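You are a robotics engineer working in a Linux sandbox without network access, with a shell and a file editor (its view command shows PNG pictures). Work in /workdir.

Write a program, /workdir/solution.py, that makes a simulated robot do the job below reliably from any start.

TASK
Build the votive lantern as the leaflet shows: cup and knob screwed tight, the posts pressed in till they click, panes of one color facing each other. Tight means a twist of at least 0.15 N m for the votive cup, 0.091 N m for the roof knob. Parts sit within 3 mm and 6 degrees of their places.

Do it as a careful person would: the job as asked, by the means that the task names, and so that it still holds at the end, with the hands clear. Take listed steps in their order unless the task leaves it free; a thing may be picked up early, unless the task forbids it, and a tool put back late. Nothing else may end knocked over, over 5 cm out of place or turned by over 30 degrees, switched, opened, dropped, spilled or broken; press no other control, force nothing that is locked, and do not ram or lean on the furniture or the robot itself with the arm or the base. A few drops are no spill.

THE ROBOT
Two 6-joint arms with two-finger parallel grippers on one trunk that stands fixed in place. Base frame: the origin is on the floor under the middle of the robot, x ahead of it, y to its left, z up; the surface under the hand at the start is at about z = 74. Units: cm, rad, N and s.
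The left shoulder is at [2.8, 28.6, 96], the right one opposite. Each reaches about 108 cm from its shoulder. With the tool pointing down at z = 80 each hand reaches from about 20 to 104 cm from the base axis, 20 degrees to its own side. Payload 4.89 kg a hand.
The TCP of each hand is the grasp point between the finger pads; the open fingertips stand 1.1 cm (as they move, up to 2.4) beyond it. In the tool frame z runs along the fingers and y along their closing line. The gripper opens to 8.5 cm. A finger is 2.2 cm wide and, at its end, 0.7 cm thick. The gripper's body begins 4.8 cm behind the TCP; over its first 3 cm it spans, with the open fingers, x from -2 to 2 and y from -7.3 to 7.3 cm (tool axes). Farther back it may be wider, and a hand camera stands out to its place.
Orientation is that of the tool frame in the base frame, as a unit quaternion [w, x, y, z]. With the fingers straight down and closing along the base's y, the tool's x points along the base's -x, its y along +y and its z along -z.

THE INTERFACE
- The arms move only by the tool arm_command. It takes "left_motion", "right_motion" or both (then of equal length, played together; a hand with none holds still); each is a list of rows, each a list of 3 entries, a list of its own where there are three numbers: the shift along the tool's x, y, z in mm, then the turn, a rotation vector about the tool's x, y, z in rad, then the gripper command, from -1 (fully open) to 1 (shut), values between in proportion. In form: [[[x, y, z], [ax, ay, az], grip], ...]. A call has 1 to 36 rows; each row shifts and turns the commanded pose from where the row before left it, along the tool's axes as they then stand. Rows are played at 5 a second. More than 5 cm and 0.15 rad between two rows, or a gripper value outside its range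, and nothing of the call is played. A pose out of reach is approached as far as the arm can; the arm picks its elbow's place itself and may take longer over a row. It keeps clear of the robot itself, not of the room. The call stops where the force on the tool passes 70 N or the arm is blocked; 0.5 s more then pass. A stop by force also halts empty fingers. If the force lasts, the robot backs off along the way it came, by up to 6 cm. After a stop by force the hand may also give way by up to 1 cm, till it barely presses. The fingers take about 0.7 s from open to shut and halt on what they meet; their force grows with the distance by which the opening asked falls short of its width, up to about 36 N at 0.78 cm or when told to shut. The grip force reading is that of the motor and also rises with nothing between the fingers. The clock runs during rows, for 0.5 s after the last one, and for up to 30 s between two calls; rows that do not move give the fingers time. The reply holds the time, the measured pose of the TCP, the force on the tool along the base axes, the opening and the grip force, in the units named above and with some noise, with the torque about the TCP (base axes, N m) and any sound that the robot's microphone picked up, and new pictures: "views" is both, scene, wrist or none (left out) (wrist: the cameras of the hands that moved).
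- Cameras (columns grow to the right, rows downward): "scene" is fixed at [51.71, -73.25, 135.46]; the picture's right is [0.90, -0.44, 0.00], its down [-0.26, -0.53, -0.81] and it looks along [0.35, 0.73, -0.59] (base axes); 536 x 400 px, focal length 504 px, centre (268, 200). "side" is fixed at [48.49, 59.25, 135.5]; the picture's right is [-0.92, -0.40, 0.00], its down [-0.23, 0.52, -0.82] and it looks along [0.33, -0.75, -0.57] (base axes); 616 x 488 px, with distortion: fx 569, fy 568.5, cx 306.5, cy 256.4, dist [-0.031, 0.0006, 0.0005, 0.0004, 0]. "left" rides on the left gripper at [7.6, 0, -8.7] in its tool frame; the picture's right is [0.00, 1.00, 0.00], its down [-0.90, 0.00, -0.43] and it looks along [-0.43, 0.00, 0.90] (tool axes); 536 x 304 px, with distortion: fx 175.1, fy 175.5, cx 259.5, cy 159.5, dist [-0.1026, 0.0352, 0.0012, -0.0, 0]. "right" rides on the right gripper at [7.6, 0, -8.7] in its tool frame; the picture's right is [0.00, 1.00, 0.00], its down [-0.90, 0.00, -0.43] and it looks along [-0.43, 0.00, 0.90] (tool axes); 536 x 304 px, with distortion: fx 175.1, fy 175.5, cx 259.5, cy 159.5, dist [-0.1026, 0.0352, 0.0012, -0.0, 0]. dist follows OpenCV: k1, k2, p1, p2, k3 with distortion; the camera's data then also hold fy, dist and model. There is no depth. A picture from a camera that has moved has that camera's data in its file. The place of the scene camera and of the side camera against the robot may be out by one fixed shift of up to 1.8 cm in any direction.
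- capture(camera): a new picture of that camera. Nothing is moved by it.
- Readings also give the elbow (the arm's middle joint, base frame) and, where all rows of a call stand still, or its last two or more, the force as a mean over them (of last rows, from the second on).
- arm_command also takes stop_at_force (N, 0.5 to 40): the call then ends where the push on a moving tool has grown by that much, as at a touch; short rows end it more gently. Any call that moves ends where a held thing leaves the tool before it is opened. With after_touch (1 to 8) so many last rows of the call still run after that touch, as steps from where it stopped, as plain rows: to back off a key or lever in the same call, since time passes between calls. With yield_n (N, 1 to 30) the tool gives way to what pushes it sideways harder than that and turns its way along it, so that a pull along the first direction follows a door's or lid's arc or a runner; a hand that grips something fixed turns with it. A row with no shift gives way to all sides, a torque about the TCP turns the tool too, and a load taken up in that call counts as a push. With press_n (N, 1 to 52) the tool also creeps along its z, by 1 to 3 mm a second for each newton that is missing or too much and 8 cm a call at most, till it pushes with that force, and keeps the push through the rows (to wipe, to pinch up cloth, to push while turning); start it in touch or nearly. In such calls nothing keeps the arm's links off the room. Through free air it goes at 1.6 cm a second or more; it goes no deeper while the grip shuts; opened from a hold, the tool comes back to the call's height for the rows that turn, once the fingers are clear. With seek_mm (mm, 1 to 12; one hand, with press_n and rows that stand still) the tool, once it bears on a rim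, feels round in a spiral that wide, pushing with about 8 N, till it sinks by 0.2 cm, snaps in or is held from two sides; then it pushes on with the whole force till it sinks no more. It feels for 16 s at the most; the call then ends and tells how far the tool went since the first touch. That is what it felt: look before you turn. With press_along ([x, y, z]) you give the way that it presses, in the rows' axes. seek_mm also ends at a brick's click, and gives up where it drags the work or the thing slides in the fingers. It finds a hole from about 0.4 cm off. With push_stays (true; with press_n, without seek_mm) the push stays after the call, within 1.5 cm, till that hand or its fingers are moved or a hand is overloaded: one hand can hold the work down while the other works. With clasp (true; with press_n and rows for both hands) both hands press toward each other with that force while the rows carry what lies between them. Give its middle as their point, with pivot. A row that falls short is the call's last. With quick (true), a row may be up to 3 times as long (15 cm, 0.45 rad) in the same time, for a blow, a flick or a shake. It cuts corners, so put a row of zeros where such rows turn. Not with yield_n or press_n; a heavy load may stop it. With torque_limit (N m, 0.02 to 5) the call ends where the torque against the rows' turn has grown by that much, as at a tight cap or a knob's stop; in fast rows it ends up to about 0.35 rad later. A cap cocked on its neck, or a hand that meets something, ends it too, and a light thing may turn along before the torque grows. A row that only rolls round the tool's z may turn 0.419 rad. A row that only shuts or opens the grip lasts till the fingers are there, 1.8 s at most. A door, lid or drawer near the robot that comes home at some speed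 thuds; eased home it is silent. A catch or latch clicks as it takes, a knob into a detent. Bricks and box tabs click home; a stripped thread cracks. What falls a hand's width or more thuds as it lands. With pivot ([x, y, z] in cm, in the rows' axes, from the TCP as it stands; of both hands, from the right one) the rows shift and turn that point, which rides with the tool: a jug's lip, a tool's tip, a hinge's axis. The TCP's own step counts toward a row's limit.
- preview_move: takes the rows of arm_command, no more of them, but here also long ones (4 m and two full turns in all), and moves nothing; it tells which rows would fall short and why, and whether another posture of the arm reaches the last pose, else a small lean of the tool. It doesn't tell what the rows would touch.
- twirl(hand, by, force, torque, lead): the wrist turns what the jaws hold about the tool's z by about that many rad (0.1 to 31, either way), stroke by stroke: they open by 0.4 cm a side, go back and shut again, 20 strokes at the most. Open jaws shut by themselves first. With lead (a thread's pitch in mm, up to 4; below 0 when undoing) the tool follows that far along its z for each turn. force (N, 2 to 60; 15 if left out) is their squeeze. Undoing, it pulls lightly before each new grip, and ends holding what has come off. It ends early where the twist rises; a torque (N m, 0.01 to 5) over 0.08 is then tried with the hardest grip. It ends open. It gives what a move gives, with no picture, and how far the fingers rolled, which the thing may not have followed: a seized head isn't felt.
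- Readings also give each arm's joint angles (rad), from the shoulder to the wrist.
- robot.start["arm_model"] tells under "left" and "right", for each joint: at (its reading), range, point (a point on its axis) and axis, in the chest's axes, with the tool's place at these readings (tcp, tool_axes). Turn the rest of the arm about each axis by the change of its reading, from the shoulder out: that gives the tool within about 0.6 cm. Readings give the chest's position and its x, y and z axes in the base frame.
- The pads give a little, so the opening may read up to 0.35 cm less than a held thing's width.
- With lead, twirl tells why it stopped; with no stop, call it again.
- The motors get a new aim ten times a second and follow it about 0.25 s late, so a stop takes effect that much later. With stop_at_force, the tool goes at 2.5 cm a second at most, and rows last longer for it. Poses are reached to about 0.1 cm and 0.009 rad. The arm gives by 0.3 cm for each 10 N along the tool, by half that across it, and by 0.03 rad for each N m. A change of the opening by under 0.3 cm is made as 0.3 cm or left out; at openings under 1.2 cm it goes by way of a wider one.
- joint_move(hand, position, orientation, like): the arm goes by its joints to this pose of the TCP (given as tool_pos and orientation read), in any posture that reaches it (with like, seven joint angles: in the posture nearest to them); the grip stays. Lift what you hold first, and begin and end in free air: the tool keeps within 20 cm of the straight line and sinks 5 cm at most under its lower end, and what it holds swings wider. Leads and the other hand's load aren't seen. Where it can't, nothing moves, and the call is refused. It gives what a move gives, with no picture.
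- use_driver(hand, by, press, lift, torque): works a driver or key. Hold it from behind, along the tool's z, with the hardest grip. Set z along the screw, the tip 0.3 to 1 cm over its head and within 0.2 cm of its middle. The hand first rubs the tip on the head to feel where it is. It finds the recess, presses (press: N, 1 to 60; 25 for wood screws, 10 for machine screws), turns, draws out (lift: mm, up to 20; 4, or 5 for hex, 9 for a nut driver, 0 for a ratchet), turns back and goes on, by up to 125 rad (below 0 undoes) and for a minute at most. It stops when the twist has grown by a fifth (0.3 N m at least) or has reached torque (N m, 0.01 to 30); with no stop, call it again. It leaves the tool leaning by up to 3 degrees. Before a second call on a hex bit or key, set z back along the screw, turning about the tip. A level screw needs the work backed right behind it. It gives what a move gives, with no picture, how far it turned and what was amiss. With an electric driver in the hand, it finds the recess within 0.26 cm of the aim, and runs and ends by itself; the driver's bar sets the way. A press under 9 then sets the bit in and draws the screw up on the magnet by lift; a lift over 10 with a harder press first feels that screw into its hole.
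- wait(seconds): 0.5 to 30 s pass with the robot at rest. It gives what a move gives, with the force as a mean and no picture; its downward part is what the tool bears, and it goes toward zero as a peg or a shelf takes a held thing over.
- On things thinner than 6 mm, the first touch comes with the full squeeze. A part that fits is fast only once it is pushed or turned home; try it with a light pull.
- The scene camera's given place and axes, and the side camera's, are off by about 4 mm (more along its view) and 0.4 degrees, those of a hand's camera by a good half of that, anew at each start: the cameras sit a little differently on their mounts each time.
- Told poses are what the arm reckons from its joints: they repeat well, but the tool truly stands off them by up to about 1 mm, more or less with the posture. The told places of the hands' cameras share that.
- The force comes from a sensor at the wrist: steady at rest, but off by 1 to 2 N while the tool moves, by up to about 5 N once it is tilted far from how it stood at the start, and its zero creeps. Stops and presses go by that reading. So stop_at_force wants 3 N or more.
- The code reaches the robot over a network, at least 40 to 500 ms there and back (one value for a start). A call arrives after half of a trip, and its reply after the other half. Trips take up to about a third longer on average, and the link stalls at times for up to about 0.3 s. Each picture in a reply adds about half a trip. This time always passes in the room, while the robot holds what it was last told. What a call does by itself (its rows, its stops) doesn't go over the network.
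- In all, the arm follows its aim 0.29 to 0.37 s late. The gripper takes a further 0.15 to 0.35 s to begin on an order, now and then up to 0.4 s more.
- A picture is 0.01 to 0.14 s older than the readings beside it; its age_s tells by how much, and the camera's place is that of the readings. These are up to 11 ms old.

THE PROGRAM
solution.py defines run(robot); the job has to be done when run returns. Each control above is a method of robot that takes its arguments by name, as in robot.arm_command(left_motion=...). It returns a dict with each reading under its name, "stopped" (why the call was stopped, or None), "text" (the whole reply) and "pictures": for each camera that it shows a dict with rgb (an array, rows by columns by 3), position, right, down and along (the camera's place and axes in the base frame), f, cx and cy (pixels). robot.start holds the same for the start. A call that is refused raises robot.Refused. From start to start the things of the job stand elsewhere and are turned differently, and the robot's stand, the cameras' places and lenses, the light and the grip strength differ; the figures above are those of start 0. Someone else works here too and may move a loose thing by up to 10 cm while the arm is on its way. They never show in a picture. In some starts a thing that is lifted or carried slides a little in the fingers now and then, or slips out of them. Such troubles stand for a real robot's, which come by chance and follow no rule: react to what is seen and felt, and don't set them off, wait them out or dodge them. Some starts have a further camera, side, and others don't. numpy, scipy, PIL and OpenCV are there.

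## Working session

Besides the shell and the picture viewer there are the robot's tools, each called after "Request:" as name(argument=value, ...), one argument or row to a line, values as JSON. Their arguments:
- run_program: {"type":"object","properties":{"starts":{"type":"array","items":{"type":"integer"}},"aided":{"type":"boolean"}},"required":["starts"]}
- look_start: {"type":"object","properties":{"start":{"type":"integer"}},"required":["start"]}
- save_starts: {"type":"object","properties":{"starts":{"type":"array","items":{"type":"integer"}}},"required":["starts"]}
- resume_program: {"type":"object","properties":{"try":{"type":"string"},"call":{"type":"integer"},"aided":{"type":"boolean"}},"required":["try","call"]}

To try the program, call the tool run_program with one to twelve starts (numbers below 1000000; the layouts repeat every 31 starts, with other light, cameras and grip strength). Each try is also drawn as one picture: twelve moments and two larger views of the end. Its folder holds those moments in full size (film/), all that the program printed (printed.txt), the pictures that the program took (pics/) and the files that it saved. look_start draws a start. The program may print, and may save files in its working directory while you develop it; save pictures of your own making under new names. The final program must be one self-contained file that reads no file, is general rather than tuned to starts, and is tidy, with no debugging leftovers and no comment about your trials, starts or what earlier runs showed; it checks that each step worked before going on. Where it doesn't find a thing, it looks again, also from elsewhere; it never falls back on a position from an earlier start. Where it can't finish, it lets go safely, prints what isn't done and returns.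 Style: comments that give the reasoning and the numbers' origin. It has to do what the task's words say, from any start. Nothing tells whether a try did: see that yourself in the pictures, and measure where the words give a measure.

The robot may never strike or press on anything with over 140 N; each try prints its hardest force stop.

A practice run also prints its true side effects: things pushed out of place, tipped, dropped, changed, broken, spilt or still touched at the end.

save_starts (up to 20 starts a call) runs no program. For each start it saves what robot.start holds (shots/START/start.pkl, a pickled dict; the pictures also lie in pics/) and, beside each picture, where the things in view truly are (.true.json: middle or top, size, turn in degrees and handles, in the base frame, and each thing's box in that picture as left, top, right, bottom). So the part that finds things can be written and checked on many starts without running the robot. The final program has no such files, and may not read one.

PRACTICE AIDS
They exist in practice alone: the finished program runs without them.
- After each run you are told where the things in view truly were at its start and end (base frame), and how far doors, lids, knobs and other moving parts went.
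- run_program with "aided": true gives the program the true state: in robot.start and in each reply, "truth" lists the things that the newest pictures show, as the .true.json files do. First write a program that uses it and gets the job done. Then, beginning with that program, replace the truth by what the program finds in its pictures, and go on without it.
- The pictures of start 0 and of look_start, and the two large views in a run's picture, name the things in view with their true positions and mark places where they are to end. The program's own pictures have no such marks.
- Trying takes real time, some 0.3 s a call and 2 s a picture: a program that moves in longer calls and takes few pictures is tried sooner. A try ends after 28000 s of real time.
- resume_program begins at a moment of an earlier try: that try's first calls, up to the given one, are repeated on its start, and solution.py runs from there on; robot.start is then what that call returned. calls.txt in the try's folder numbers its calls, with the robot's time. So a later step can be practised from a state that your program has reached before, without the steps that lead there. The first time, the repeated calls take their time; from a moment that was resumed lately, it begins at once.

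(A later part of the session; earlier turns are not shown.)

```bash
cd /workdir; cat dev/src/30_vision.py
```

```text
# ------------------------------------------------------------------ vision

WORK_AREA = np.array([[44.0, -52.0], [112.0, 48.0]])   # the top, as far as the arms reach
WOOD = np.array([150.0, 126.0, 88.0])                  # the top's colour in a balanced picture
LOOK_ALIKES = {"black": ["slate"], "orange": ["brass"], "brass": ["orange"]}


def above(value, limit, soft):
    """A soft test of value > limit, from 0 to 1."""
    return np.clip((value - limit) / (2 * soft) + 0.5, 0, 1)


def likeness(colour, rgb):
    """How much balanced pixels look like a material, from 0 to 1.

    Log ratios of the channels hardly change with shading. The limits lie between
    the values sampled from each material; the top itself has a yellow of 0.2 to 0.5
    and lies on the line on which ruddy is 0.
    """
    logs = np.log(rgb + 8)
    light = logs[..., 0] - math.log(WOOD[0] + 8)
    red, yellow = logs[..., 0] - logs[..., 1], logs[..., 1] - logs[..., 2]
    ruddy = red - 0.07 - 0.29 * yellow
    grey = above(0.19, yellow, 0.04) * above(0.12, np.abs(red), 0.03)
    if colour in ("stone", "paper", "steel", "slate"):
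        return grey * (above(-0.15, light, 0.15) if colour == "slate" else above(light, -0.3, 0.15))
    tests = {
        "hole": [(-0.35, light, 0.25)],
        "black": [(0.3 * grey - 0.85, light, 0.3), (0.65, yellow, 0.15), (ruddy, -0.2, 0.06)],
        "brass": [(yellow, 0.55, 0.12), (0.13, ruddy, 0.05), (ruddy, -0.16, 0.04)],
        "orange": [(np.maximum(ruddy, red - 0.25 - 0.25 * above(1.5, yellow, 0.3)), 0.15, 0.05),
                   (yellow, 0.45 * red + 0.1, 0.12)],
        "green": [(-0.13, ruddy, 0.06), (yellow, 0.25, 0.1)],
        "wax": [(red - yellow, 0.2, 0.1)],
        "walnut": [(ruddy, 0.04, 0.025), (0.3, ruddy, 0.06), (0.5, yellow, 0.15)],
        "beech": [(ruddy, 0.035, 0.02), (0.2, ruddy, 0.04), (yellow, 0.2, 0.06),
                  (0.9, yellow, 0.1), (light, -1.0, 0.2)]}
    return np.prod([above(*test) for test in tests[colour]], axis=0)


def sample(image, pixels):
    """An image's values at an array of (column, row) places; 0 outside it."""
    pixels = pixels.astype(np.float32)
    return cv2.remap(image, pixels[..., 0], pixels[..., 1], cv2.INTER_LINEAR)


class Camera:
    """What has been learnt about one hand's camera."""

    def __init__(self):
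        self.mount = np.eye(4)   # its true pose in the frame of its told pose
        self.wood = WOOD         # how the table looked in its last picture


class View:
    """One picture of a hand camera, balanced on the colour of the table."""

    def __init__(self, picture, camera, hand, things):
        axes = np.array([picture[key] for key in ("right", "down", "along")]).T
        self.told = pose(picture["position"], Rotation.from_matrix(axes).as_matrix())
        self.camera, self.hand = camera, hand
        self.lens = np.array([[picture["f"], 0, picture["cx"]],
                              [0, picture.get("fy", picture["f"]), picture["cy"]], [0, 0, 1]])
        self.dist = np.array(picture.get("dist", [0.0] * 5), float)
        raw = np.asarray(picture["rgb"], np.float32)
        self.size = np.array(raw.shape[1::-1])

        # Every fourth pixel is enough to tell the hand, the known things and the bare top apart.
        rows, columns = np.mgrid[2:raw.shape[0]:4, 2:raw.shape[1]:4]
        rays = self.rays(np.c_[columns.ravel(), rows.ravel()])
        origin = self.at[:3, 3]
        depth, colour = cast(things + [hand], origin, rays)
        self.expected = colour.reshape(rows.shape)
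        self.depth = cv2.resize(np.minimum(depth, 999).reshape(rows.shape).astype(np.float32),
                                tuple(self.size), interpolation=cv2.INTER_NEAREST)
        spots = (origin + rays * (TABLE - origin[2]) / np.minimum(rays[:, 2:], -1e-3))[:, :2]
        bare = ((colour == "table") & (spots > WORK_AREA[0] + 8).all(1)
                & (spots < WORK_AREA[1] - 10).all(1))
        wood = cv2.blur(raw, (3, 3))[rows, columns].reshape(-1, 3)[bare]
        wood = wood[(wood[:, 0] > 1.3 * wood[:, 2]) & (wood[:, 0] < 1.5 * wood[:, 1])]
        if len(wood) > 200:
            camera.wood = np.median(wood, axis=0)
        self.rgb = raw * (WOOD / camera.wood).astype(np.float32)
        self.looks = {}

    @property
    def at(self):
        return self.told @ self.camera.mount

    def slopes(self):
        """The gradient of the picture's brightness."""
        grey = np.sqrt(cv2.GaussianBlur(self.rgb.mean(axis=2), (0, 0), 0.8) + 20)
        return np.dstack(np.gradient(grey)[::-1])

    def look(self, colour):
        """The picture as likeness to one material."""
        if colour not in self.looks:
            smooth = cv2.GaussianBlur(self.rgb, (0, 0), 0.7)
            self.looks[colour] = likeness(colour, smooth).astype(np.float32)
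        return self.looks[colour]

    def telling(self, colour):
        """1 where a material would be news.

        That leaves out the hand, known things that look like it, and the leaflet with its drawings.
        """
        alike = ("hand", "paper", colour, *LOOK_ALIKES.get(colour, ()))
        taken = cv2.dilate(np.isin(self.expected, alike).astype(np.uint8), None)
        return 1 - cv2.resize(taken, tuple(self.size)).astype(np.float32)

    def rays(self, pixels):
        pixels = np.asarray(pixels, float).reshape(-1, 1, 2)
        flat = cv2.undistortPoints(pixels, self.lens, self.dist)
        return unit(np.c_[flat[:, 0], np.ones(len(flat))]) @ self.at[:3, :3].T

    def project(self, points):
        """The pixels of points; those behind the camera land outside the picture."""
        local = carry(inverse(self.at), points)
        x, y = np.clip(local[:, :2] / np.maximum(local[:, 2:], 1e-3), -3, 3).T
        k1, k2, p1, p2, k3 = self.dist
        square = x * x + y * y
        capped = np.minimum(square, 4)   # the lens model only holds inside the picture
        gain = 1 + capped * (k1 + capped * (k2 + capped * k3))
        bent = np.c_[x * gain + 2 * p1 * x * y + p2 * (square + 2 * x * x),
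                     y * gain + 2 * p2 * x * y + p1 * (square + 2 * y * y)]
        return bent * self.lens.diagonal()[:2] + self.lens[:2, 2]


class Sweep:
    """Finds things in a patch of the top by the colours seen at each place and height."""

    CELL = 0.5

    def __init__(self, views, patch):
        self.views = views
        self.xs, self.ys = [np.arange(low, high, self.CELL) for low, high in patch.T]
        self.layers, self.masks = {}, {}

    def layer(self, colour, height):
        """Likeness to a material over the patch at one height, averaged over the views."""
        if colour not in self.masks:
            self.masks[colour] = [view.telling(colour) for view in self.views]
        if (colour, height) not in self.layers:
            points = np.stack(np.meshgrid(self.xs, self.ys, height, indexing="ij"), -1)[:, :, 0]
            total = weight = 0
            for view, mask in zip(self.views, self.masks[colour]):
                pixels = view.project(points.reshape(-1, 3)).reshape(len(self.xs), -1, 2)
                depth = np.linalg.norm(points - view.at[:3, 3], axis=2)
                seen = sample(mask, pixels) * (depth < sample(view.depth, pixels) + 1)
                total, weight = total + seen * sample(view.look(colour), pixels), weight + seen
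            self.layers[colour, height] = total / np.maximum(weight, min(2, len(self.views)))
        return self.layers[colour, height]

    def match(self, thing, at):
        """For each place of a thing that stands as in at: its colours inside less those around."""
        change = at @ inverse(thing.at)
        bodies = [(part.shape, change @ part.at) for part in thing.group()]
        span = max(np.abs(carry(place, shape.corners)[:, :2]).max() for shape, place in bodies)
        count = math.ceil((span + 1.6) / self.CELL)
        cells = np.arange(-count, count + 1) * self.CELL
        score = 0
        colours = {shape.colour for shape, _ in bodies}
        for colour in colours:
            own = [(shape, place) for shape, place in bodies if shape.colour == colour]
            tops = np.concatenate([carry(place, shape.corners)[:, 2] for shape, place in own])
            heights = np.unique(np.round(
                2 * (tops.min() + np.ptp(tops) * np.array([0.2, 0.5, 0.85]))) / 2)
            points = np.stack(np.meshgrid(cells, cells, heights, indexing="ij"), -1)
            gap = np.min([shape.distance(carry(inverse(place), points.reshape(-1, 3)))
                          for shape, place in own], axis=0).reshape(points.shape[:3])
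            inside = gap < 0.2
            around = (gap < 1.6) & (gap.min(axis=2, keepdims=True) > 0.6)
            kernel = inside / max(inside.sum(), 1) - around / max(around.sum(), 1)
            for k, height in enumerate(heights):
                score = score + cv2.filter2D(self.layer(colour, height), -1, kernel[..., k],
                                             borderType=cv2.BORDER_REPLICATE)
        return score / len(colours)

    def guesses(self, thing, stances, most=3):
        """The best few places of a thing as (score, pose); stances are poses at x = y = 0."""
        scores = np.array([self.match(thing, stance) for stance in stances])
        best, found = scores.max(axis=0), []
        for _ in range(most):
            i, j = np.unravel_index(best.argmax(), best.shape)
            stance = stances[scores[:, i, j].argmax()]
            found.append((float(best[i, j]), shifted(stance, [self.xs[i], self.ys[j], 0])))
            best[max(i - 5, 0):i + 6, max(j - 5, 0):j + 6] = -1
        return found

    def tumbled(self, shape, most=2):
        """The best few poses of a shape that may lie in any way, as (score, pose).

        Random poses are scored by the colour inside less that around, and the best are
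        varied ever more finely.
        """
        heights = TABLE + self.CELL * np.arange(40)   # up to the top of the lantern
        volume = np.stack([self.layer(shape.colour, height) for height in heights], -1) ** 2
        corner = np.array([self.xs[0], self.ys[0], TABLE])
        cells = np.indices(volume.shape).reshape(3, -1).T * self.CELL + corner
        random = np.random.default_rng(0)
        points = random.uniform(shape.low - 1.5, shape.high + 1.5, (4000, 3))
        gap = shape.distance(points)
        inside, around = points[gap < 0], points[(gap > 0.7) & (gap < 1.5)]
        points = np.vstack([inside[:60], around[:60]]) - shape.middle
        weights = np.repeat([1 / 60, -0.5 / 60], 60)
        found = []
        for _ in range(most):
            chance = volume.ravel().astype(float) ** 2 + 1e-12
            places = cells[random.choice(len(cells), 4000, p=chance / chance.sum())]
            turns = Rotation.from_quat(random.normal(size=(4000, 4))).as_matrix()
            for spread in np.geomspace(1, 0.08, 16):
                spots = (places[:, None] + points @ turns.transpose(0, 2, 1) - corner) / self.CELL
                scores = weights @ map_coordinates(volume, spots.T, order=1)
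                best = np.argsort(-scores)[:100]
                parents = np.repeat(best, 12)
                change = random.normal(size=(len(parents), 6)) * spread
                change[::12] = 0   # each stays in the running as it is, with the best one first
                places = places[parents] + 0.7 * change[:, :3]
                turns = turn(0.3 * change[:, 3:]) @ turns[parents]
            found.append((scores.max(), pose(places[0], turns[0]) @ pose(-shape.middle)))
            near = np.linalg.norm(cells - places[0], axis=1) < shape.radius + 1
            volume[near.reshape(volume.shape)] = 0
        return found


def outline(thing, view, others, reach):
    """Measures how far a thing's outline in a picture is from where its pose puts it.

    Only edges are used that are in plain sight and have another material behind them.
    Gives the edge points, the gradient of each one's offset (px per cm), the offsets
    (px, nan where no fitting edge lies within reach cm), as three arrays.
    """
    origin = view.at[:3, 3]
    rows, owner = thing.shape.edges
    points = carry(thing.at, rows[:, 0])
    along, first, second = (rows[:, k] @ thing.at[:3, :3].T for k in (1, 2, 3))
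    sight = unit(points - origin)
    pixels = view.project(points)
    keep = (((first * sight).sum(1) * (second * sight).sum(1) < 0)
            & (pixels > 4).all(1) & (pixels < view.size - 5).all(1))
    if not keep.any():
        return np.zeros((0, 3)), np.zeros((0, 3)), np.zeros(0)
    first_faces = (first * sight).sum(1, keepdims=True) < 0
    creases = carry(thing.at, np.where(first_faces, rows[:, 4], rows[:, 5]))[keep]
    points, along, sight, pixels = points[keep], along[keep], sight[keep], pixels[keep]
    colour = np.array([solid.colour for solid in thing.shape.solids])[owner[keep]]

    slope = np.stack([view.project(points + 0.01 * axis) - pixels for axis in np.eye(3)], -1) / 0.01
    tangent = unit(np.einsum("nij,nj->ni", slope, along))
    normal = tangent[:, ::-1] * [1, -1]
    gradient = np.einsum("ni,nij->nj", normal, slope)
    outward = np.sign((gradient * (first + second)[keep]).sum(1, keepdims=True))
    normal, gradient = normal * outward, gradient * outward

    scene = others + [view.hand]
    depth = np.linalg.norm(points - origin, axis=1)
    before = cast(scene, origin, view.rays(pixels - 1.5 * normal))
    behind = cast(scene, origin, view.rays(pixels + 2.0 * normal))
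    keep = ((cast(scene, origin, sight)[0] > depth - 0.05)
            & ((before[1] == colour) | (before[0] > depth - 0.3))
            & (behind[1] != colour) & (behind[1] != "hand") & (behind[0] > depth - 0.6))
    points, gradient, colour = points[keep], gradient[keep], colour[keep]
    if not keep.any():
        return points, gradient, np.zeros(0)

    # Across each edge, in half pixels: the edge is the sharpest change of colour
    # that has the thing's material on its inner side and something else outside.
    limit = np.clip(reach * np.linalg.norm(gradient, axis=1, keepdims=True), 2.0, 16)
    steps = np.arange(-2 * math.ceil(limit.max()) - 12, 2 * math.ceil(limit.max()) + 6) / 2
    lines = pixels[keep, None] + steps[:, None] * normal[keep, None]
    profile = np.sqrt(sum(sample(view.rgb, lines + side * tangent[keep, None])
                          for side in (-1, 0, 1)) / 3 + 20)
    change = np.linalg.norm(np.roll(profile, 1, 1) - np.roll(profile, -1, 1), axis=2)
    alike = np.zeros(lines.shape[:2])
    for name in set(colour):
        alike[colour == name] = sample(view.look(name), lines[colour == name])
    # Glossy parts mirror their surroundings near the outline, so colour farther in counts too.
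    inner = np.max([np.roll(alike, k, 1) * (1 - 0.05 * k) for k in (2, 4, 7, 10)], axis=0)
    contrast = inner - np.roll(alike, -4, 1)
    peak = (change >= np.roll(change, 1, 1)) & (change >= np.roll(change, -1, 1))
    merit = (peak * change * np.maximum(contrast, 0) * (np.abs(steps) < limit)
             * np.exp(-0.5 * (steps / limit) ** 2))
    best = np.clip(merit.argmax(axis=1), 1, len(steps) - 2)
    index = np.arange(len(best))
    low, top, high = (change[index, best + k] for k in (-1, 0, 1))
    offset = steps[best] + 0.25 * (high - low) / np.maximum(2 * top - low - high, 1e-6)
    found = (merit[index, best] > 0) & (contrast[index, best] > 0.15) & (top > 0.2)

    # A side face in the shade can merge with the ground, and then the edge found is the
    # crease above it. The nearer one is taken; where both are within reach, it counts less.
    crease = ((view.project(creases) - pixels) * normal).sum(1)[keep]
    offset -= crease * (np.abs(offset - crease) < np.abs(offset))
    trust = np.where((np.abs(crease) > 1) & (np.abs(crease) < limit[:, 0]), 0.4, 1)
    return points, gradient * trust[:, None], np.where(found, offset * trust, np.nan)


def sharp_edges(thing, view, others):
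    """For each point of a thing's sharp edges that is in sight: how clear an edge runs along there.

    Unlike the outline this includes edges inside it, such as the near rim of the cup.
    """
    origin, rows = view.at[:3, 3], thing.shape.edges[0]
    rows = rows[(rows[:, 2] * rows[:, 3]).sum(1) < 0.8]   # the faces differ by 37 degrees or more
    points = carry(thing.at, rows[:, 0])
    pixels = view.project(points)
    tangent = unit(view.project(carry(thing.at, rows[:, 0] + 0.01 * rows[:, 1])) - pixels)
    normal = tangent[:, ::-1] * [1, -1]
    slopes = sample(view.slopes, pixels[:, None] + np.arange(-2, 3)[:, None] * normal[:, None])
    agreement = (slopes * normal[:, None]).sum(2) / (np.linalg.norm(slopes, axis=2) + 0.05)
    in_sight = (cast(others + [view.hand], origin, unit(points - origin))[0]
                > np.linalg.norm(points - origin, axis=1) - 0.05)
    return (agreement ** 4).max(axis=1)[in_sight]


def nudge(motion):
    """The pose of a small motion: a shift and a rotation vector."""
    return pose(motion[:3], turn(motion[3:]))


def fit(thing, views, scene, play, axes=np.eye(3), reaches=(1.2, 0.6, 0.3, 0.15), mount=None):
    """Moves a thing, riders and all, till its outline lies on the edges in the views.

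    play says how far it may be from its present pose: three shifts and three turns
    about the given axes. With mount, the play of the views' camera, that is fitted too.
    Gives the share of the outline that was confirmed, and the number of points tried.
    """
    group = thing.group()
    scene = group + [other for other in scene if other not in group]
    spread = np.maximum(np.r_[play, np.zeros(6) if mount is None else mount], 1e-5)
    moved = np.zeros(12)
    for reach in reaches:
        pivot = pose(thing.middle(), axes)
        rows, offsets, scales = [], [], []
        for view, part in itertools.product(views, group):
            points, gradient, offset = outline(part, view, scene, reach)
            rows.append(np.hstack([
                sign * vector @ frame[:3, :3] for sign, frame in ((1, pivot), (-1, view.at))
                for vector in (gradient, np.cross(points - frame[:3, 3], gradient))]))
            offsets.append(offset)
            scales.append(np.maximum(0.3 * reach * np.linalg.norm(gradient, axis=1), 0.5))
        rows, offsets, scales = np.vstack(rows), np.concatenate(offsets), np.concatenate(scales)
        tried, found = len(offsets), ~np.isnan(offsets)
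        rows, offsets, scales = rows[found], offsets[found], scales[found]
        step = np.zeros(12)
        for widening in (4, 2, 1, 1, 1):
            # Cauchy weights; neighbouring points share their errors, so each counts as 1.5 px.
            weight = 1 / (1 + ((offsets - rows @ step) / (widening * scales)) ** 2) / 1.5 ** 2
            step = np.linalg.solve((rows.T * weight) @ rows + np.diag(spread ** -2.0),
                                   (rows.T * weight) @ offsets - moved / spread ** 2)
        moved += step
        thing.move(pivot @ nudge(step[:6]) @ inverse(pivot) @ thing.at)
        if mount is not None:
            views[0].camera.mount = views[0].camera.mount @ nudge(step[6:])
    return (np.abs(offsets - rows @ step) < 1.2).sum() / max(tried, 1), tried


def fit_closely(thing, view, scene, play, reach, axes=np.eye(3)):
    """As fit, in one view. A wide search can catch a wrong edge, so a narrow one competes."""
    before, results = thing.at, []
    for reaches in ((0.3, 0.2, 0.15), (reach, reach / 2, 0.3, 0.2, 0.15)):
        thing.move(before)
        results.append((*fit(thing, [view], scene, play, axes, reaches), thing.at))
    share, tried, at = max(results, key=lambda result: result[0])
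    thing.move(at)
    return share, tried
```

```bash
cd /workdir; cat dev/src/40_arm.py dev/src/50_plan.py
```

```text
# -------------------------------------------------------------------- arms

# Link lengths, worked out from the joint axes of robot.start["arm_model"].
UPPER_ARM, FOREARM, WRIST_OFFSET, WRIST_LINK, TOOL_LENGTH = 42.5, 39.2, 13.4, 10.0, 24.2
LINK_RADIUS = 5.8   # covers the housings of the wrist and forearm
ROLL_LIMIT = 2.98   # the last joint ends at 3.05 rad either way
LEAST_SPARE = 0.5   # reach kept in hand, since a straight elbow moves poorly
WIDE_OPEN = 8.5


def shoulder(side):
    return np.array([6.0, 42.0 * side, 96.0])


def posture(side, tool):
    """For a tool pose: the reach to spare, the last joint's angle, points along the links."""
    fingers = tool[:3, 2]
    wrist = tool[:3, 3] - TOOL_LENGTH * fingers
    x, y, _ = wrist - shoulder(side)
    heading = math.atan2(y, x) + side * math.asin(min(WRIST_OFFSET / math.hypot(x, y), 1))
    across = np.array([-math.sin(heading), math.cos(heading), 0])
    axis = unit(np.cross(fingers, across))
    roll = math.atan2(axis @ tool[:3, 1], -axis @ tool[:3, 0])
    knuckle = wrist - WRIST_LINK * axis
    end = knuckle + side * WRIST_OFFSET * across
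    span = np.linalg.norm(end - shoulder(side))
    back = (shoulder(side) - end) / span
    cosine = (FOREARM ** 2 + span ** 2 - UPPER_ARM ** 2) / (2 * FOREARM * span)
    bend = math.acos(np.clip(cosine, -1, 1))
    forearm = back * math.cos(bend) + np.cross(across, back) * math.sin(bend)
    links = [wrist + 5 * fingers, wrist, wrist - 3 * fingers, (wrist + knuckle) / 2, knuckle,
             (knuckle + end) / 2] + [end + k * forearm for k in (0, 7, 14, 21, 28)]
    return UPPER_ARM + FOREARM - span, roll, np.array(links)


def within_reach(side, tool):
    """The pose, drawn in toward the shoulder if it lies beyond the arm's reach."""
    for _ in range(3):
        lack = LEAST_SPARE - posture(side, tool)[0]
        if lack > 0:
            tool = shifted(tool, lack * unit((shoulder(side) - tool[:3, 3]) * [1, 1, 0]))
    return tool


def heading_to(side, point):
    """The bearing of a point from a shoulder."""
    x, y, _ = point - shoulder(side)
    return math.atan2(y, x)


def line(start, end, step=3.0, extra_turns=0):
    """Poses from start (left out) to end, spinning about the vertical on the way.

    They are at most step cm and 0.13 rad apart; a row may take 5 cm and 0.15 rad.
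    """
    spin = yaw_of(end @ inverse(start))
    rest = rotvec(inverse(pose(yaw=spin) @ start) @ end)
    spin += 2 * math.pi * extra_turns
    count = max(1, math.ceil(apart(start, end) / step),
                math.ceil((abs(spin) + np.linalg.norm(rest)) / 0.13))
    return [pose(start[:3, 3] + share * (end - start)[:3, 3],
                 turn(UP * spin * share) @ start[:3, :3] @ turn(rest * share))
            for share in np.arange(1, count + 1) / count]


class Arm:
    """One arm. Rows add up on the commanded pose, so that is tracked here as the aim."""

    def __init__(self, robot, name):
        self.robot, self.name, self.side = robot, name, SIDE[name]
        self.camera = Camera()
        self.reply = robot.start
        self.aim = self.tool
        self.asked = WIDE_OPEN          # the opening that the fingers are told
        self.held = self.in_hand = None  # a part, and its pose in the tool frame
        self.clicks = 0
        self.met_twist = False           # whether the last twirl ended at a rising twist

    def read(self, key):
        return self.reply[f"{self.name}_{key}"]

    @property
    def tool(self):
        w, x, y, z = self.read("orientation")
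        return pose(self.read("tool_pos"), Rotation.from_quat([x, y, z, w]).as_matrix())

    @property
    def opening(self):
        return round(max(self.read("opening"), 0.0), 1)

    def call(self, control, **arguments):
        """Uses one of the robot's controls and takes in its reply."""
        try:
            self.reply = control(**arguments)
        except self.robot.Refused as refusal:
            self.aim = self.tool
            raise Trouble(f"a move of the {self.name} hand was refused: {refusal}") from refusal
        self.clicks += "snap" in self.reply["text"]
        if self.held:
            self.held.at = self.tool @ self.in_hand

    def play(self, poses, **options):
        """Goes through the poses; gives the reason if that was cut short, else None."""
        grip = 1 - 2 * self.asked / WIDE_OPEN
        for first in range(0, len(poses), 36):
            start, rows = self.aim, []
            for aim in poses[first:first + 36]:
                change = inverse(self.aim) @ aim
                rows.append([(10 * change[:3, 3]).tolist(), rotvec(change).tolist(), grip])
                self.aim = aim
            self.call(self.robot.arm_command, **{f"{self.name}_motion": rows}, **options)
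            stopped = self.reply["stopped"]
            if self.held and ("left the tool" in (stopped or "")
                              or self.read("opening") < self.asked + 0.12):
                self.aim, self.held, part = self.tool, None, self.held
                raise Trouble(f"the {part.name} slipped out of the {self.name} hand")
            if stopped and "row's line" in stopped:
                way = unit((self.aim - start)[:3, 3])
                self.aim = shifted(self.aim, way * (way @ (self.tool - self.aim)[:3, 3]))
                return stopped
            if stopped or "out of reach" in self.reply["text"]:
                self.aim = self.tool
                return stopped or "a pose was out of reach"
        return None

    def follow(self, poses):
        """A move through free air."""
        stopped = self.play(poses)
        if stopped:
            raise Trouble(f"the {self.name} hand was stopped: {stopped}")
        # The aim is only known from rounded readings; at rest in the air it is
        # drawn toward them, which keeps errors from adding up.
        error = inverse(self.aim) @ self.tool
        self.aim = self.aim @ nudge(0.3 * np.r_[error[:3, 3], rotvec(error)])

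    def go(self, goal, step=3.0):
        self.follow(line(self.aim, goal, step))

    def rise(self, height):
        self.go(within_reach(self.side, shifted(self.aim, UP * height)), step=1.0)

    def feel(self, goal, force=4.0):
        """Creeps toward a pose; tells whether a touch ended that."""
        stopped = self.play(line(self.aim, goal, step=0.3), stop_at_force=force)
        if stopped and "row's line" not in stopped:
            raise Trouble(f"the {self.name} hand was stopped: {stopped}")
        return bool(stopped)

    def fingers(self, opening):
        if opening != self.asked:
            self.asked = opening
            self.play([self.aim])

    def twirl(self, angle):
        """Screws by up to an angle, or undoes; gives how many turns it made."""
        # Both threads have a pitch of 1 mm, and run freely under 0.04 N m.
        limit = {"torque": 0.07} if angle > 0 else {}
        self.call(self.robot.twirl, hand=self.name, by=angle, force=20,
                  lead=math.copysign(1.0, angle), **limit)
        self.aim, self.asked = self.tool, self.opening
        self.met_twist = "twist" in (self.reply["stopped"] or "")
        return abs(self.reply["fingers rolled"]) / (2 * math.pi)

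    def wrench(self):
        """The force and the torque on the tool at rest, as two rows."""
        self.play([self.aim] * 3)
        return np.array([self.read("contact_force"), self.read("ft_torque")])

    def look(self, things):
        """A picture of this hand's camera, taken once the arm has come to rest."""
        self.play([self.aim] * 2, views="wrist")
        hand = Thing("hand", hand_shape(self.opening), self.tool)
        return View(self.reply["pictures"][self.name], self.camera, hand, things)


# ---------------------------------------------------------------- planning

class Space:
    """The room for one arm's moves: things as points, the table, and the other arm."""

    def __init__(self, side, things, other_tool):
        self.side = side
        self.points = np.vstack([carry(thing.at, thing.shape.skin) for thing in things]
                                + [np.zeros((1, 3))])
        self.other = np.vstack([posture(-side, other_tool)[2],
                                carry(other_tool, [[0, 0, -4], [5, 0, -10], [0, 0, -12]])])

    def gap(self, shape, at):
        """The least distance from a shape to the things."""
        near = self.points[np.abs(self.points - carry(at, shape.middle)).max(1) < shape.radius + 3]
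        return shape.distance(carry(inverse(at), near)).min(initial=3.0)

    def clearance(self, tool, opening, loads=(), floor=0.0):
        """The least distance from hand, links and loads, each (shape, pose in hand), to anything.

        Fingertips work close over the table, so floor cm are added to the distance from it.
        """
        links = posture(self.side, tool)[2]
        bodies = [(hand_shape(opening), tool)] + [(shape, tool @ at) for shape, at in loads]
        gaps = [self.gap(shape, at) for shape, at in bodies]
        gaps += [carry(at, shape.corners)[:, 2].min() - TABLE + floor for shape, at in bodies]
        high = self.points[self.points[:, 2] > links[:, 2].min() - LINK_RADIUS - 3]
        gaps.append(cdist(links, high).min(initial=99) - LINK_RADIUS)
        gaps.append(links[:, 2].min() - TABLE - LINK_RADIUS)
        gaps.append(cdist(np.vstack([links, carry(tool, [[0, 0, -6]])]), self.other).min()
                    - 2 * LINK_RADIUS - 5)
        return min(gaps)

    def route(self, start, goal, opening, loads=()):
        """Poses that lead from start to goal well clear of everything, as low as will do."""
        ends = [(end, self.clearance(end, opening, loads)) for end in (start, goal)]
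        level = max(start[2, 3], goal[2, 3])
        near_robot = pose([58, 18 * self.side, 0], tool_axes(0))

        def needed(at, margin):
            """The margin is kept, except near an end that has less."""
            return min(margin, *[gap - 0.15 + 0.1 * margin * apart(at, end) for end, gap in ends])

        for margin, detour, rise in itertools.product(
                (1.5, 0.6, 0.2), ([], [near_robot]), (None, 0, 2, 4, 7, 10, 14, 19)):
            if rise is None:
                stops = [start, goal]
            else:
                stops = [start] + [shifted(at, UP * (level + rise - at[2, 3]))
                                   for at in [start] + detour + [goal]] + [goal]
            poses = self.join(stops)
            if poses and all(self.clearance(at, opening, loads) > needed(at, margin)
                             for at in poses):
                return poses
        raise Trouble("no clear way to the next pose")

    def join(self, stops):
        """Poses through the stops, spinning the way round that the last joint allows."""
        poses = []
        for start, end in zip(stops, stops[1:]):
            for extra_turns in (0, 1, -1):
                leg = [within_reach(self.side, at) for at in line(start, end, 2.5, extra_turns)]
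                rolls = [posture(self.side, at)[1] for at in [start] + leg]
                if np.abs(np.diff(rolls)).max() < 1 and np.abs(rolls[1:]).max() < ROLL_LIMIT + 0.04:
                    break
            else:
                return None
            poses += leg
        return [at for start, end in zip([stops[0]] + poses, poses) for at in line(start, end, 3.5)]


def strain(side, tools):
    """A cost that grows as poses near the arm's limits; infinite beyond them."""
    cost = 0
    for tool in tools:
        spare, roll, _ = posture(side, tool)
        lean = math.pi - lean_of(tool)
        if spare < LEAST_SPARE or abs(roll) > ROLL_LIMIT or lean > 1.0:
            return math.inf
        cost = max(cost, 4 * lean ** 2 + 0.03 * roll ** 2 + 0.3 * max(2.5 - spare, 0))
    return cost


def pinch(point, closing, lean, width):
    """The tool pose that pinches a vertical line, its fingertips reaching down to a point.

    The fingers close along the given direction and lean about it. With a lean, the line
    is kept near the tips' lower corner, so that the pads cover as much of it as they can.
    """
    ahead = unit(np.cross(closing, UP))
    axes = np.array([-ahead, closing, np.cross(closing, ahead)]).T @ turn([0, -lean, 0])
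    aside = 0.9 * math.sin(lean)
    height = (1.1 - abs(aside)) * abs(math.sin(lean))
    return pose(point + UP * height - axes @ [aside, 0, fingertip(width)], axes)
```

```bash
cd /workdir; cat dev/src/60_scene.py
```

```text
# ------------------------------------------------------------ the workplace

# In how many ways a thing looks the same when turned about its z; 0 for round ones.
WAYS = {BASE: 4, CUP: 0, CANDLE: 0, POST: 4, ORANGE_PANE: 2, GREEN_PANE: 2, FRAME: 4, ROOF: 4,
        KNOB: 0, POST_HOLDER: 2, PANE_RACK: 1}
STANDS = (BASE, POST_HOLDER, PANE_RACK)   # these are never lifted, so they stay upright
PANES = (ORANGE_PANE, GREEN_PANE)
WIDE_PARTS = (FRAME, ROOF)
# The tilts at which parts come to rest; the cup can lie on its stem and the edge of its bowl.
RESTS = {CUP: (0, 0.95, QUARTER, math.pi), CANDLE: (0, QUARTER), KNOB: (0, QUARTER, math.pi),
         POST: (0, QUARTER), ORANGE_PANE: (0, QUARTER), GREEN_PANE: (0, QUARTER),
         FRAME: (0,), ROOF: (0,)}
# How far a long part can slide down between the pads before it is lost.
SLACK = {POST: 4.5, ORANGE_PANE: 2.5, GREEN_PANE: 2.5}
# Places for pictures of the whole top, from over the tallest parts: x, y on the own side, lean.
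OVERVIEW = [(62, 30, 0), (82, 30, 0), (80, 6, 0.2), (60, 5, 0)]
SECOND_OVERVIEW = [(50, 20, 0), (72, 44, 0), (82, 18, 0.4), (70, -8, 0)]
OVERVIEW_HEIGHT = 101.0
# In Sweep.tumbled a part in plain sight scores over 0.6, and stray colour under 0.2.
LEAST_SCORE = 0.3


def upright(shape):
    """The stances of a shape on its foot, 7.5 degrees apart."""
    ways = WAYS[shape]
    return [pose(UP * TABLE, yaw=k * math.pi / 24) for k in range(48 // ways if ways else 1)]


def tipped(shape, tilt, heading, middle):
    """The pose of a shape on the top with its middle over a point, tipped toward a heading."""
    axes = turn(UP * (heading + QUARTER)) @ turn([tilt, 0, 0])
    place = middle - axes @ shape.middle
    return pose([*place[:2], TABLE - (shape.corners @ axes[2]).min()], axes)


def flipped(shape, at):
    """A pose turned end for end, so that the shape's main solid stays where it is."""
    heights = shape.solids[0].corners[:, 2]
    return at @ pose(UP * (heights.min() + heights.max()), turn([math.pi, 0, 0]))


def patch_round(point, half):
    """A square patch, as far as it lies on the top."""
    middle = np.clip(point[:2], *WORK_AREA)
    return np.clip([middle - half, middle + half], *WORK_AREA)


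class Workplace:
    """The two arms and the things on the top: moving among them, and finding them."""

    def __init__(self, robot):
        self.robot = robot
        self.arms = [Arm(robot, name) for name in SIDE]
        self.base = Thing("base", BASE)
        self.holder, self.rack = Thing("post holder", POST_HOLDER), Thing("pane rack", PANE_RACK)
        self.posts = [Thing("post", POST, pose([x, 0, SLOT_FLOOR])) for x in POST_ROW]
        kinds = [("orange pane", ORANGE_PANE), ("green pane", GREEN_PANE)] * 2
        self.panes = [Thing(*kind, pose([0, y, SLOT_FLOOR])) for kind, y in zip(kinds, PANE_ROW)]
        for post, pane in zip(self.posts, self.panes):
            post.ride_on(self.holder)
            pane.ride_on(self.rack)
        self.cup, self.candle = Thing("cup", CUP), Thing("candle", CANDLE)
        self.frame, self.roof = Thing("frame", FRAME), Thing("roof", ROOF)
        self.knob, self.leaflet = Thing("knob", KNOB), Thing("leaflet", LEAFLET)
        self.known = []     # the things that have been found
        self.busy = None    # the arm that is not parked

    # ---- moving about

    def other(self, arm):
        return self.arms[1 - self.arms.index(arm)]

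    @staticmethod
    def parking(arm):
        return pose([42, 50 * arm.side, 104], tool_axes(0))

    def space(self, arm, ignored=None):
        """The room that an arm has once the other one is parked."""
        things = [thing for thing in self.known if thing not in (arm.held, ignored)]
        return Space(arm.side, things, self.parking(self.other(arm)))

    @staticmethod
    def loads(arm):
        """The held part as it sits in the hand, and as it would after a slide."""
        if not arm.held:
            return []
        shape = arm.held.shape
        return [(shape, arm.in_hand @ pose(-UP * slide)) for slide in {0, SLACK.get(shape, 0)}]

    def travel(self, arm, goal):
        """Takes a hand to a pose; the other hand first gets out of the way."""
        if self.busy not in (arm, None):
            self.park(self.busy)
        self.busy = arm
        arm.follow(self.space(arm).route(arm.aim, goal, arm.opening, self.loads(arm)))

    def park(self, arm):
        self.travel(arm, self.parking(arm))
        self.busy = None

    def view_from(self, arm, at, sought=()):
        self.travel(arm, within_reach(arm.side, at))
        return arm.look([thing for thing in self.known if thing not in sought])

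    def overview(self, places, sought=()):
        """Pictures of the whole top, by the hand that holds a part or else by both."""
        arms = [arm for arm in self.arms if arm.held] or sorted(
            self.arms, key=lambda arm: arm is not self.busy)
        views = []
        for arm in arms:
            if not arm.held:
                arm.fingers(WIDE_OPEN)
            for x, y, lean in places:
                at = pose([x, y * arm.side, OVERVIEW_HEIGHT], tool_axes(0, lean))
                views.append(self.view_from(arm, at, sought))
        return views

    def views_round(self, point, height, sought=(), arm=None):
        """Three pictures of a place from different sides, at that height if there is room."""
        arm = arm or min(self.arms, key=lambda arm: np.linalg.norm(point - shoulder(arm.side))
                         - 8 * (arm is self.busy) - 99 * bool(arm.held))
        if not arm.held:
            arm.fingers(WIDE_OPEN)
        space, views = self.space(arm), []
        for yaw in heading_to(arm.side, point) + np.array([-1.5, 0, 1.5]):
            at = within_reach(arm.side, pose([*point[:2], height], tool_axes(yaw)))
            while space.clearance(at, arm.opening, self.loads(arm)) < 2 and at[2, 3] < 112:
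                at = within_reach(arm.side, shifted(at, UP * 2))
            views.append(self.view_from(arm, at, sought))
        return views

    # ---- finding things

    def survey(self):
        """Finds everything, and learns how each camera sits on its hand."""
        self.busy = self.arms[1]
        self.park(self.arms[1])
        loose = [self.base, self.rack, self.holder, self.roof, self.frame,
                 self.candle, self.cup, self.knob]
        views = []
        for places in (OVERVIEW, SECOND_OVERVIEW):
            views += self.overview(places)
            sweep = Sweep(views, WORK_AREA)
            missing = [thing.name for thing in loose
                       if thing not in self.known and not self.find(thing, sweep)]
            self.find_leaflet(views)
            if not missing:
                break
        else:
            raise Trouble("not found: " + ", ".join(missing))
        for arm in self.arms[::-1]:
            self.calibrate(arm)

    def overlaps(self, thing):
        """Whether a thing is believed to be inside another one."""
        inner = carry(thing.at, 0.7 * thing.shape.corners + 0.3 * thing.shape.middle)
        return any(other.shape.distance(carry(inverse(other.at), inner)).min() < -0.25
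                   for other in self.known if other not in thing.group())

    def find(self, thing, sweep):
        """Looks for an upright thing in a sweep; tells whether it was found, and then places it."""
        before, best, best_merit = thing.at, None, 0.12
        for score, at in sweep.guesses(thing, upright(thing.shape)):
            thing.move(at)
            if score > 0.15 and not self.overlaps(thing):
                share, tried = fit(thing, sweep.views, self.known,
                                   (1, 1, 0, 0, 0, 0.1 * bool(WAYS[thing.shape])))
                if share > 0.3 and tried >= 15 and score * share > best_merit:
                    best, best_merit = thing.at, score * share
        thing.move(before if best is None else best)
        if best is not None and thing not in self.known:
            self.known += thing.group()
        return best is not None

    def find_leaflet(self, views):
        """The leaflet is only in the way; its foot is sought facing the robot, behind the parts."""
        sweep = Sweep(views, WORK_AREA + [[26, 0], [4, 0]])
        stances = [pose(UP * TABLE, yaw=yaw) for yaw in np.arange(-2.7, -0.4, 0.087)]
        fits = []
        for _, at in sweep.guesses(Thing("foot", LEAFLET_FOOT), stances, most=6):
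            self.leaflet.move(at)
            share, _ = fit(self.leaflet, views, self.known, (5, 2, 0, 0, 0, 0.1),
                           reaches=(4, 4, 2, 1))
            fits.append((share, self.leaflet.at))
        share, self.leaflet.at = max(fits, key=lambda pair: pair[0])
        if share > 0.3 and self.leaflet not in self.known:
            self.known.append(self.leaflet)

    def calibrate(self, arm):
        """Fits camera and base together: the camera's offset turns with the wrist, the base not."""
        for _ in range(3):
            views = self.views_round(self.base.middle(), TABLE + 17.5, arm=arm)
            # The task puts the mount's error at about 2 mm and 0.2 degrees.
            fit(self.base, views, self.known, (1, 1, 0, 0, 0, 0.1),
                reaches=(1, 0.5, 0.3, 0.2, 0.15), mount=(0.2, 0.2, 0.15, 0.004, 0.004, 0.004))
            if all(self.seen(self.base, view) for view in views):
                return
            arm.camera.mount = np.eye(4)
            self.find_again(self.base)
        raise Trouble(f"the {arm.name} camera could not be calibrated on the base")

    def seen(self, thing, view):
        """Whether a view shows a thing where it is believed; None if it can't tell."""
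        offsets = np.hstack([outline(part, view, self.known, 0.3)[2] for part in thing.group()])
        return None if len(offsets) < 15 else bool(np.mean(~np.isnan(offsets)) > 0.4)

    def refit(self, thing, view, play=0.4):
        """Corrects a thing's place from one view; tells how much outline confirmed it."""
        before = thing.at
        turning = 0.1 * play * (WAYS[thing.shape] > 0 or lean_of(before) > 0.2)
        share, tried = fit_closely(thing, view, self.known, (play, play, 0, 0, 0, turning), 0.8)
        if share > 0.35 and tried >= 15:
            return share * tried
        thing.move(before)
        return 0

    def find_again(self, thing, likely=()):
        """Looks for a thing that is not where it was: round that place, then all over the top.

        One that stood on the top has been shifted and will still stand. A part that was
        dropped may lie in any way, but most often in one of the likely poses.
        """
        print(f"Looking for the {thing.name}.")
        sought, reach, before = thing.group(), thing.shape.radius, thing.middle()
        stood = not likely and lean_of(thing.at) < 0.02 and abs(thing.at[2, 3] - TABLE) < 0.1
        for places in (None, OVERVIEW, SECOND_OVERVIEW):
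            if places:
                sweep = Sweep(self.overview(places, sought), WORK_AREA)
            else:
                # A thing is moved by 10 cm at most, and mostly falls no farther off.
                sweep = Sweep(self.views_round(before, OVERVIEW_HEIGHT, sought),
                              patch_round(before, 13 + reach))
            if stood and self.find(thing, sweep):
                return
            for score, at in [] if thing.shape in STANDS else sweep.tumbled(thing.shape):
                if score > LEAST_SCORE:
                    point = carry(at, thing.shape.middle)
                    believed, thing.at = thing.at, at   # the hand is to keep clear of it there
                    views = self.views_round(point, point[2] + 6 + reach, sought)
                    thing.at = believed
                    if self.find_fallen(thing, Sweep(views, patch_round(point, 4 + reach)), likely):
                        return
            # A thin part that stands among others like it makes no mark in a sweep.
            if likely and not places and self.find_fallen(thing, sweep, likely):
                return
        raise Trouble(f"the {thing.name} was not found")

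    def could_lean(self, part):
        """Whether a part could stay as it is believed to be tilted, against another thing.

        The cup mirrors the ground, which hides a moderate tilt; and no post stands on its pin.
        """
        upward = part.at[2, 2]
        if (part.shape is CUP and abs(upward) > 0.75) or (part.shape is POST and upward < -0.7):
            return False
        skin = carry(part.at, part.shape.skin)
        return any(other.shape.distance(carry(inverse(other.at), skin)).min() < 0.5
                   for other in self.known if other not in (part, self.leaflet))

    def resting_poses(self, part, rough):
        """The ways in which a part can rest near a rough pose, on the top or on another thing."""
        shape, middle = part.shape, carry(rough, part.shape.middle)
        others = [thing for thing in self.known if thing is not part]
        depth = np.median(cast(others, middle + UP * 50, unit(ANY_WAY - UP * 50))[0])
        support = max(middle[2] + 50 - depth - TABLE, 0)   # the height of what lies under it
        for tilt, height in itertools.product(RESTS[shape], {0, support}):
            if tilt % math.pi == 0:
                headings = [math.atan2(rough[1, 0], rough[0, 0]) - QUARTER]
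            else:
                step = QUARTER if shape in SLACK else math.pi / 6
                headings = math.atan2(rough[1, 2], rough[0, 2]) + np.arange(0, 6.2, step)
            for heading in headings:
                yield shifted(tipped(shape, tilt, heading, middle), UP * height)

    def find_fallen(self, part, sweep, likely):
        """Makes out how a part lies in a small sweep; tells whether it did, and then places it.

        The outline is fitted from many poses: the likely ones, such as the part's seats, which
        count for most; those in which it can rest; and tilted ones, by trial and error.
        """
        shape, before, results = part.shape, part.at, []
        seated, resting = (0.1, 0.1, 0, 0, 0, 0.01), (0.5, 0.5, 0, 0, 0, 0.15)
        tilted = (0.8, 0.8, 0.8, 0.3, 0.3, 0.3)

        def attempt(at, play, weight):
            part.at = at
            share, tried = fit(part, sweep.views, self.known, play)
            if play is seated:
                sound = apart(at, part.at) < 0.4
            else:   # hollows aren't modelled, so a very good fit may overlap another thing
                sound = ((share > 0.8 or not self.overlaps(part))
                         and (play is resting or self.could_lean(part)))
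            # Found edges count for the pose, and missed ones half as much against it.
            merit = weight * tried * (1.5 * share - 0.5)
            sound = sound and share > 0.5 and merit > 10
            clear = np.hstack([0] + [sharp_edges(part, view, self.known) for view in sweep.views])
            results.append((merit * clear.mean() ** 3, sound, part.at))
            results.sort(key=lambda result: -result[0])
            return share * sound

        # A part that is off a likely pose confirms under half of the outline there.
        settled = max([attempt(at, seated, 1.8) for at in likely], default=0) > 0.62
        score, rough = sweep.tumbled(shape, most=1)[0]
        if score > LEAST_SCORE and not settled:
            for at in self.resting_poses(part, rough):
                attempt(at, resting, 1.3)
            random, centre = np.random.default_rng(0), pose(shape.middle)
            for k in range(120):
                at = rough if k < 8 else results[random.integers(3)][2]
                at = flipped(shape, at) if k % 2 else at
                motion = random.normal(size=6) * np.repeat([0.5, 1.3 / shape.radius], 3) * (k > 3)
                motion[4] += QUARTER * (shape in PANES and k % 4 > 1)   # a pane is nearly square
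                attempt(at @ centre @ nudge(motion) @ inverse(centre), tilted, 1.0)
        good = [at for merit, sound, at in results if sound and merit > 0.4 * results[0][0]]
        part.at = good[0] if good else before
        if not good:
            return False
        # These look the same end for end: the upper end is taken to be the higher or nearer one.
        if shape in (*PANES, FRAME, CANDLE) and part.at[:3, 2] @ [-1, 0, 3] < 0:
            part.at = flipped(shape, part.at)
        part.ride_on(None)
        return True
```

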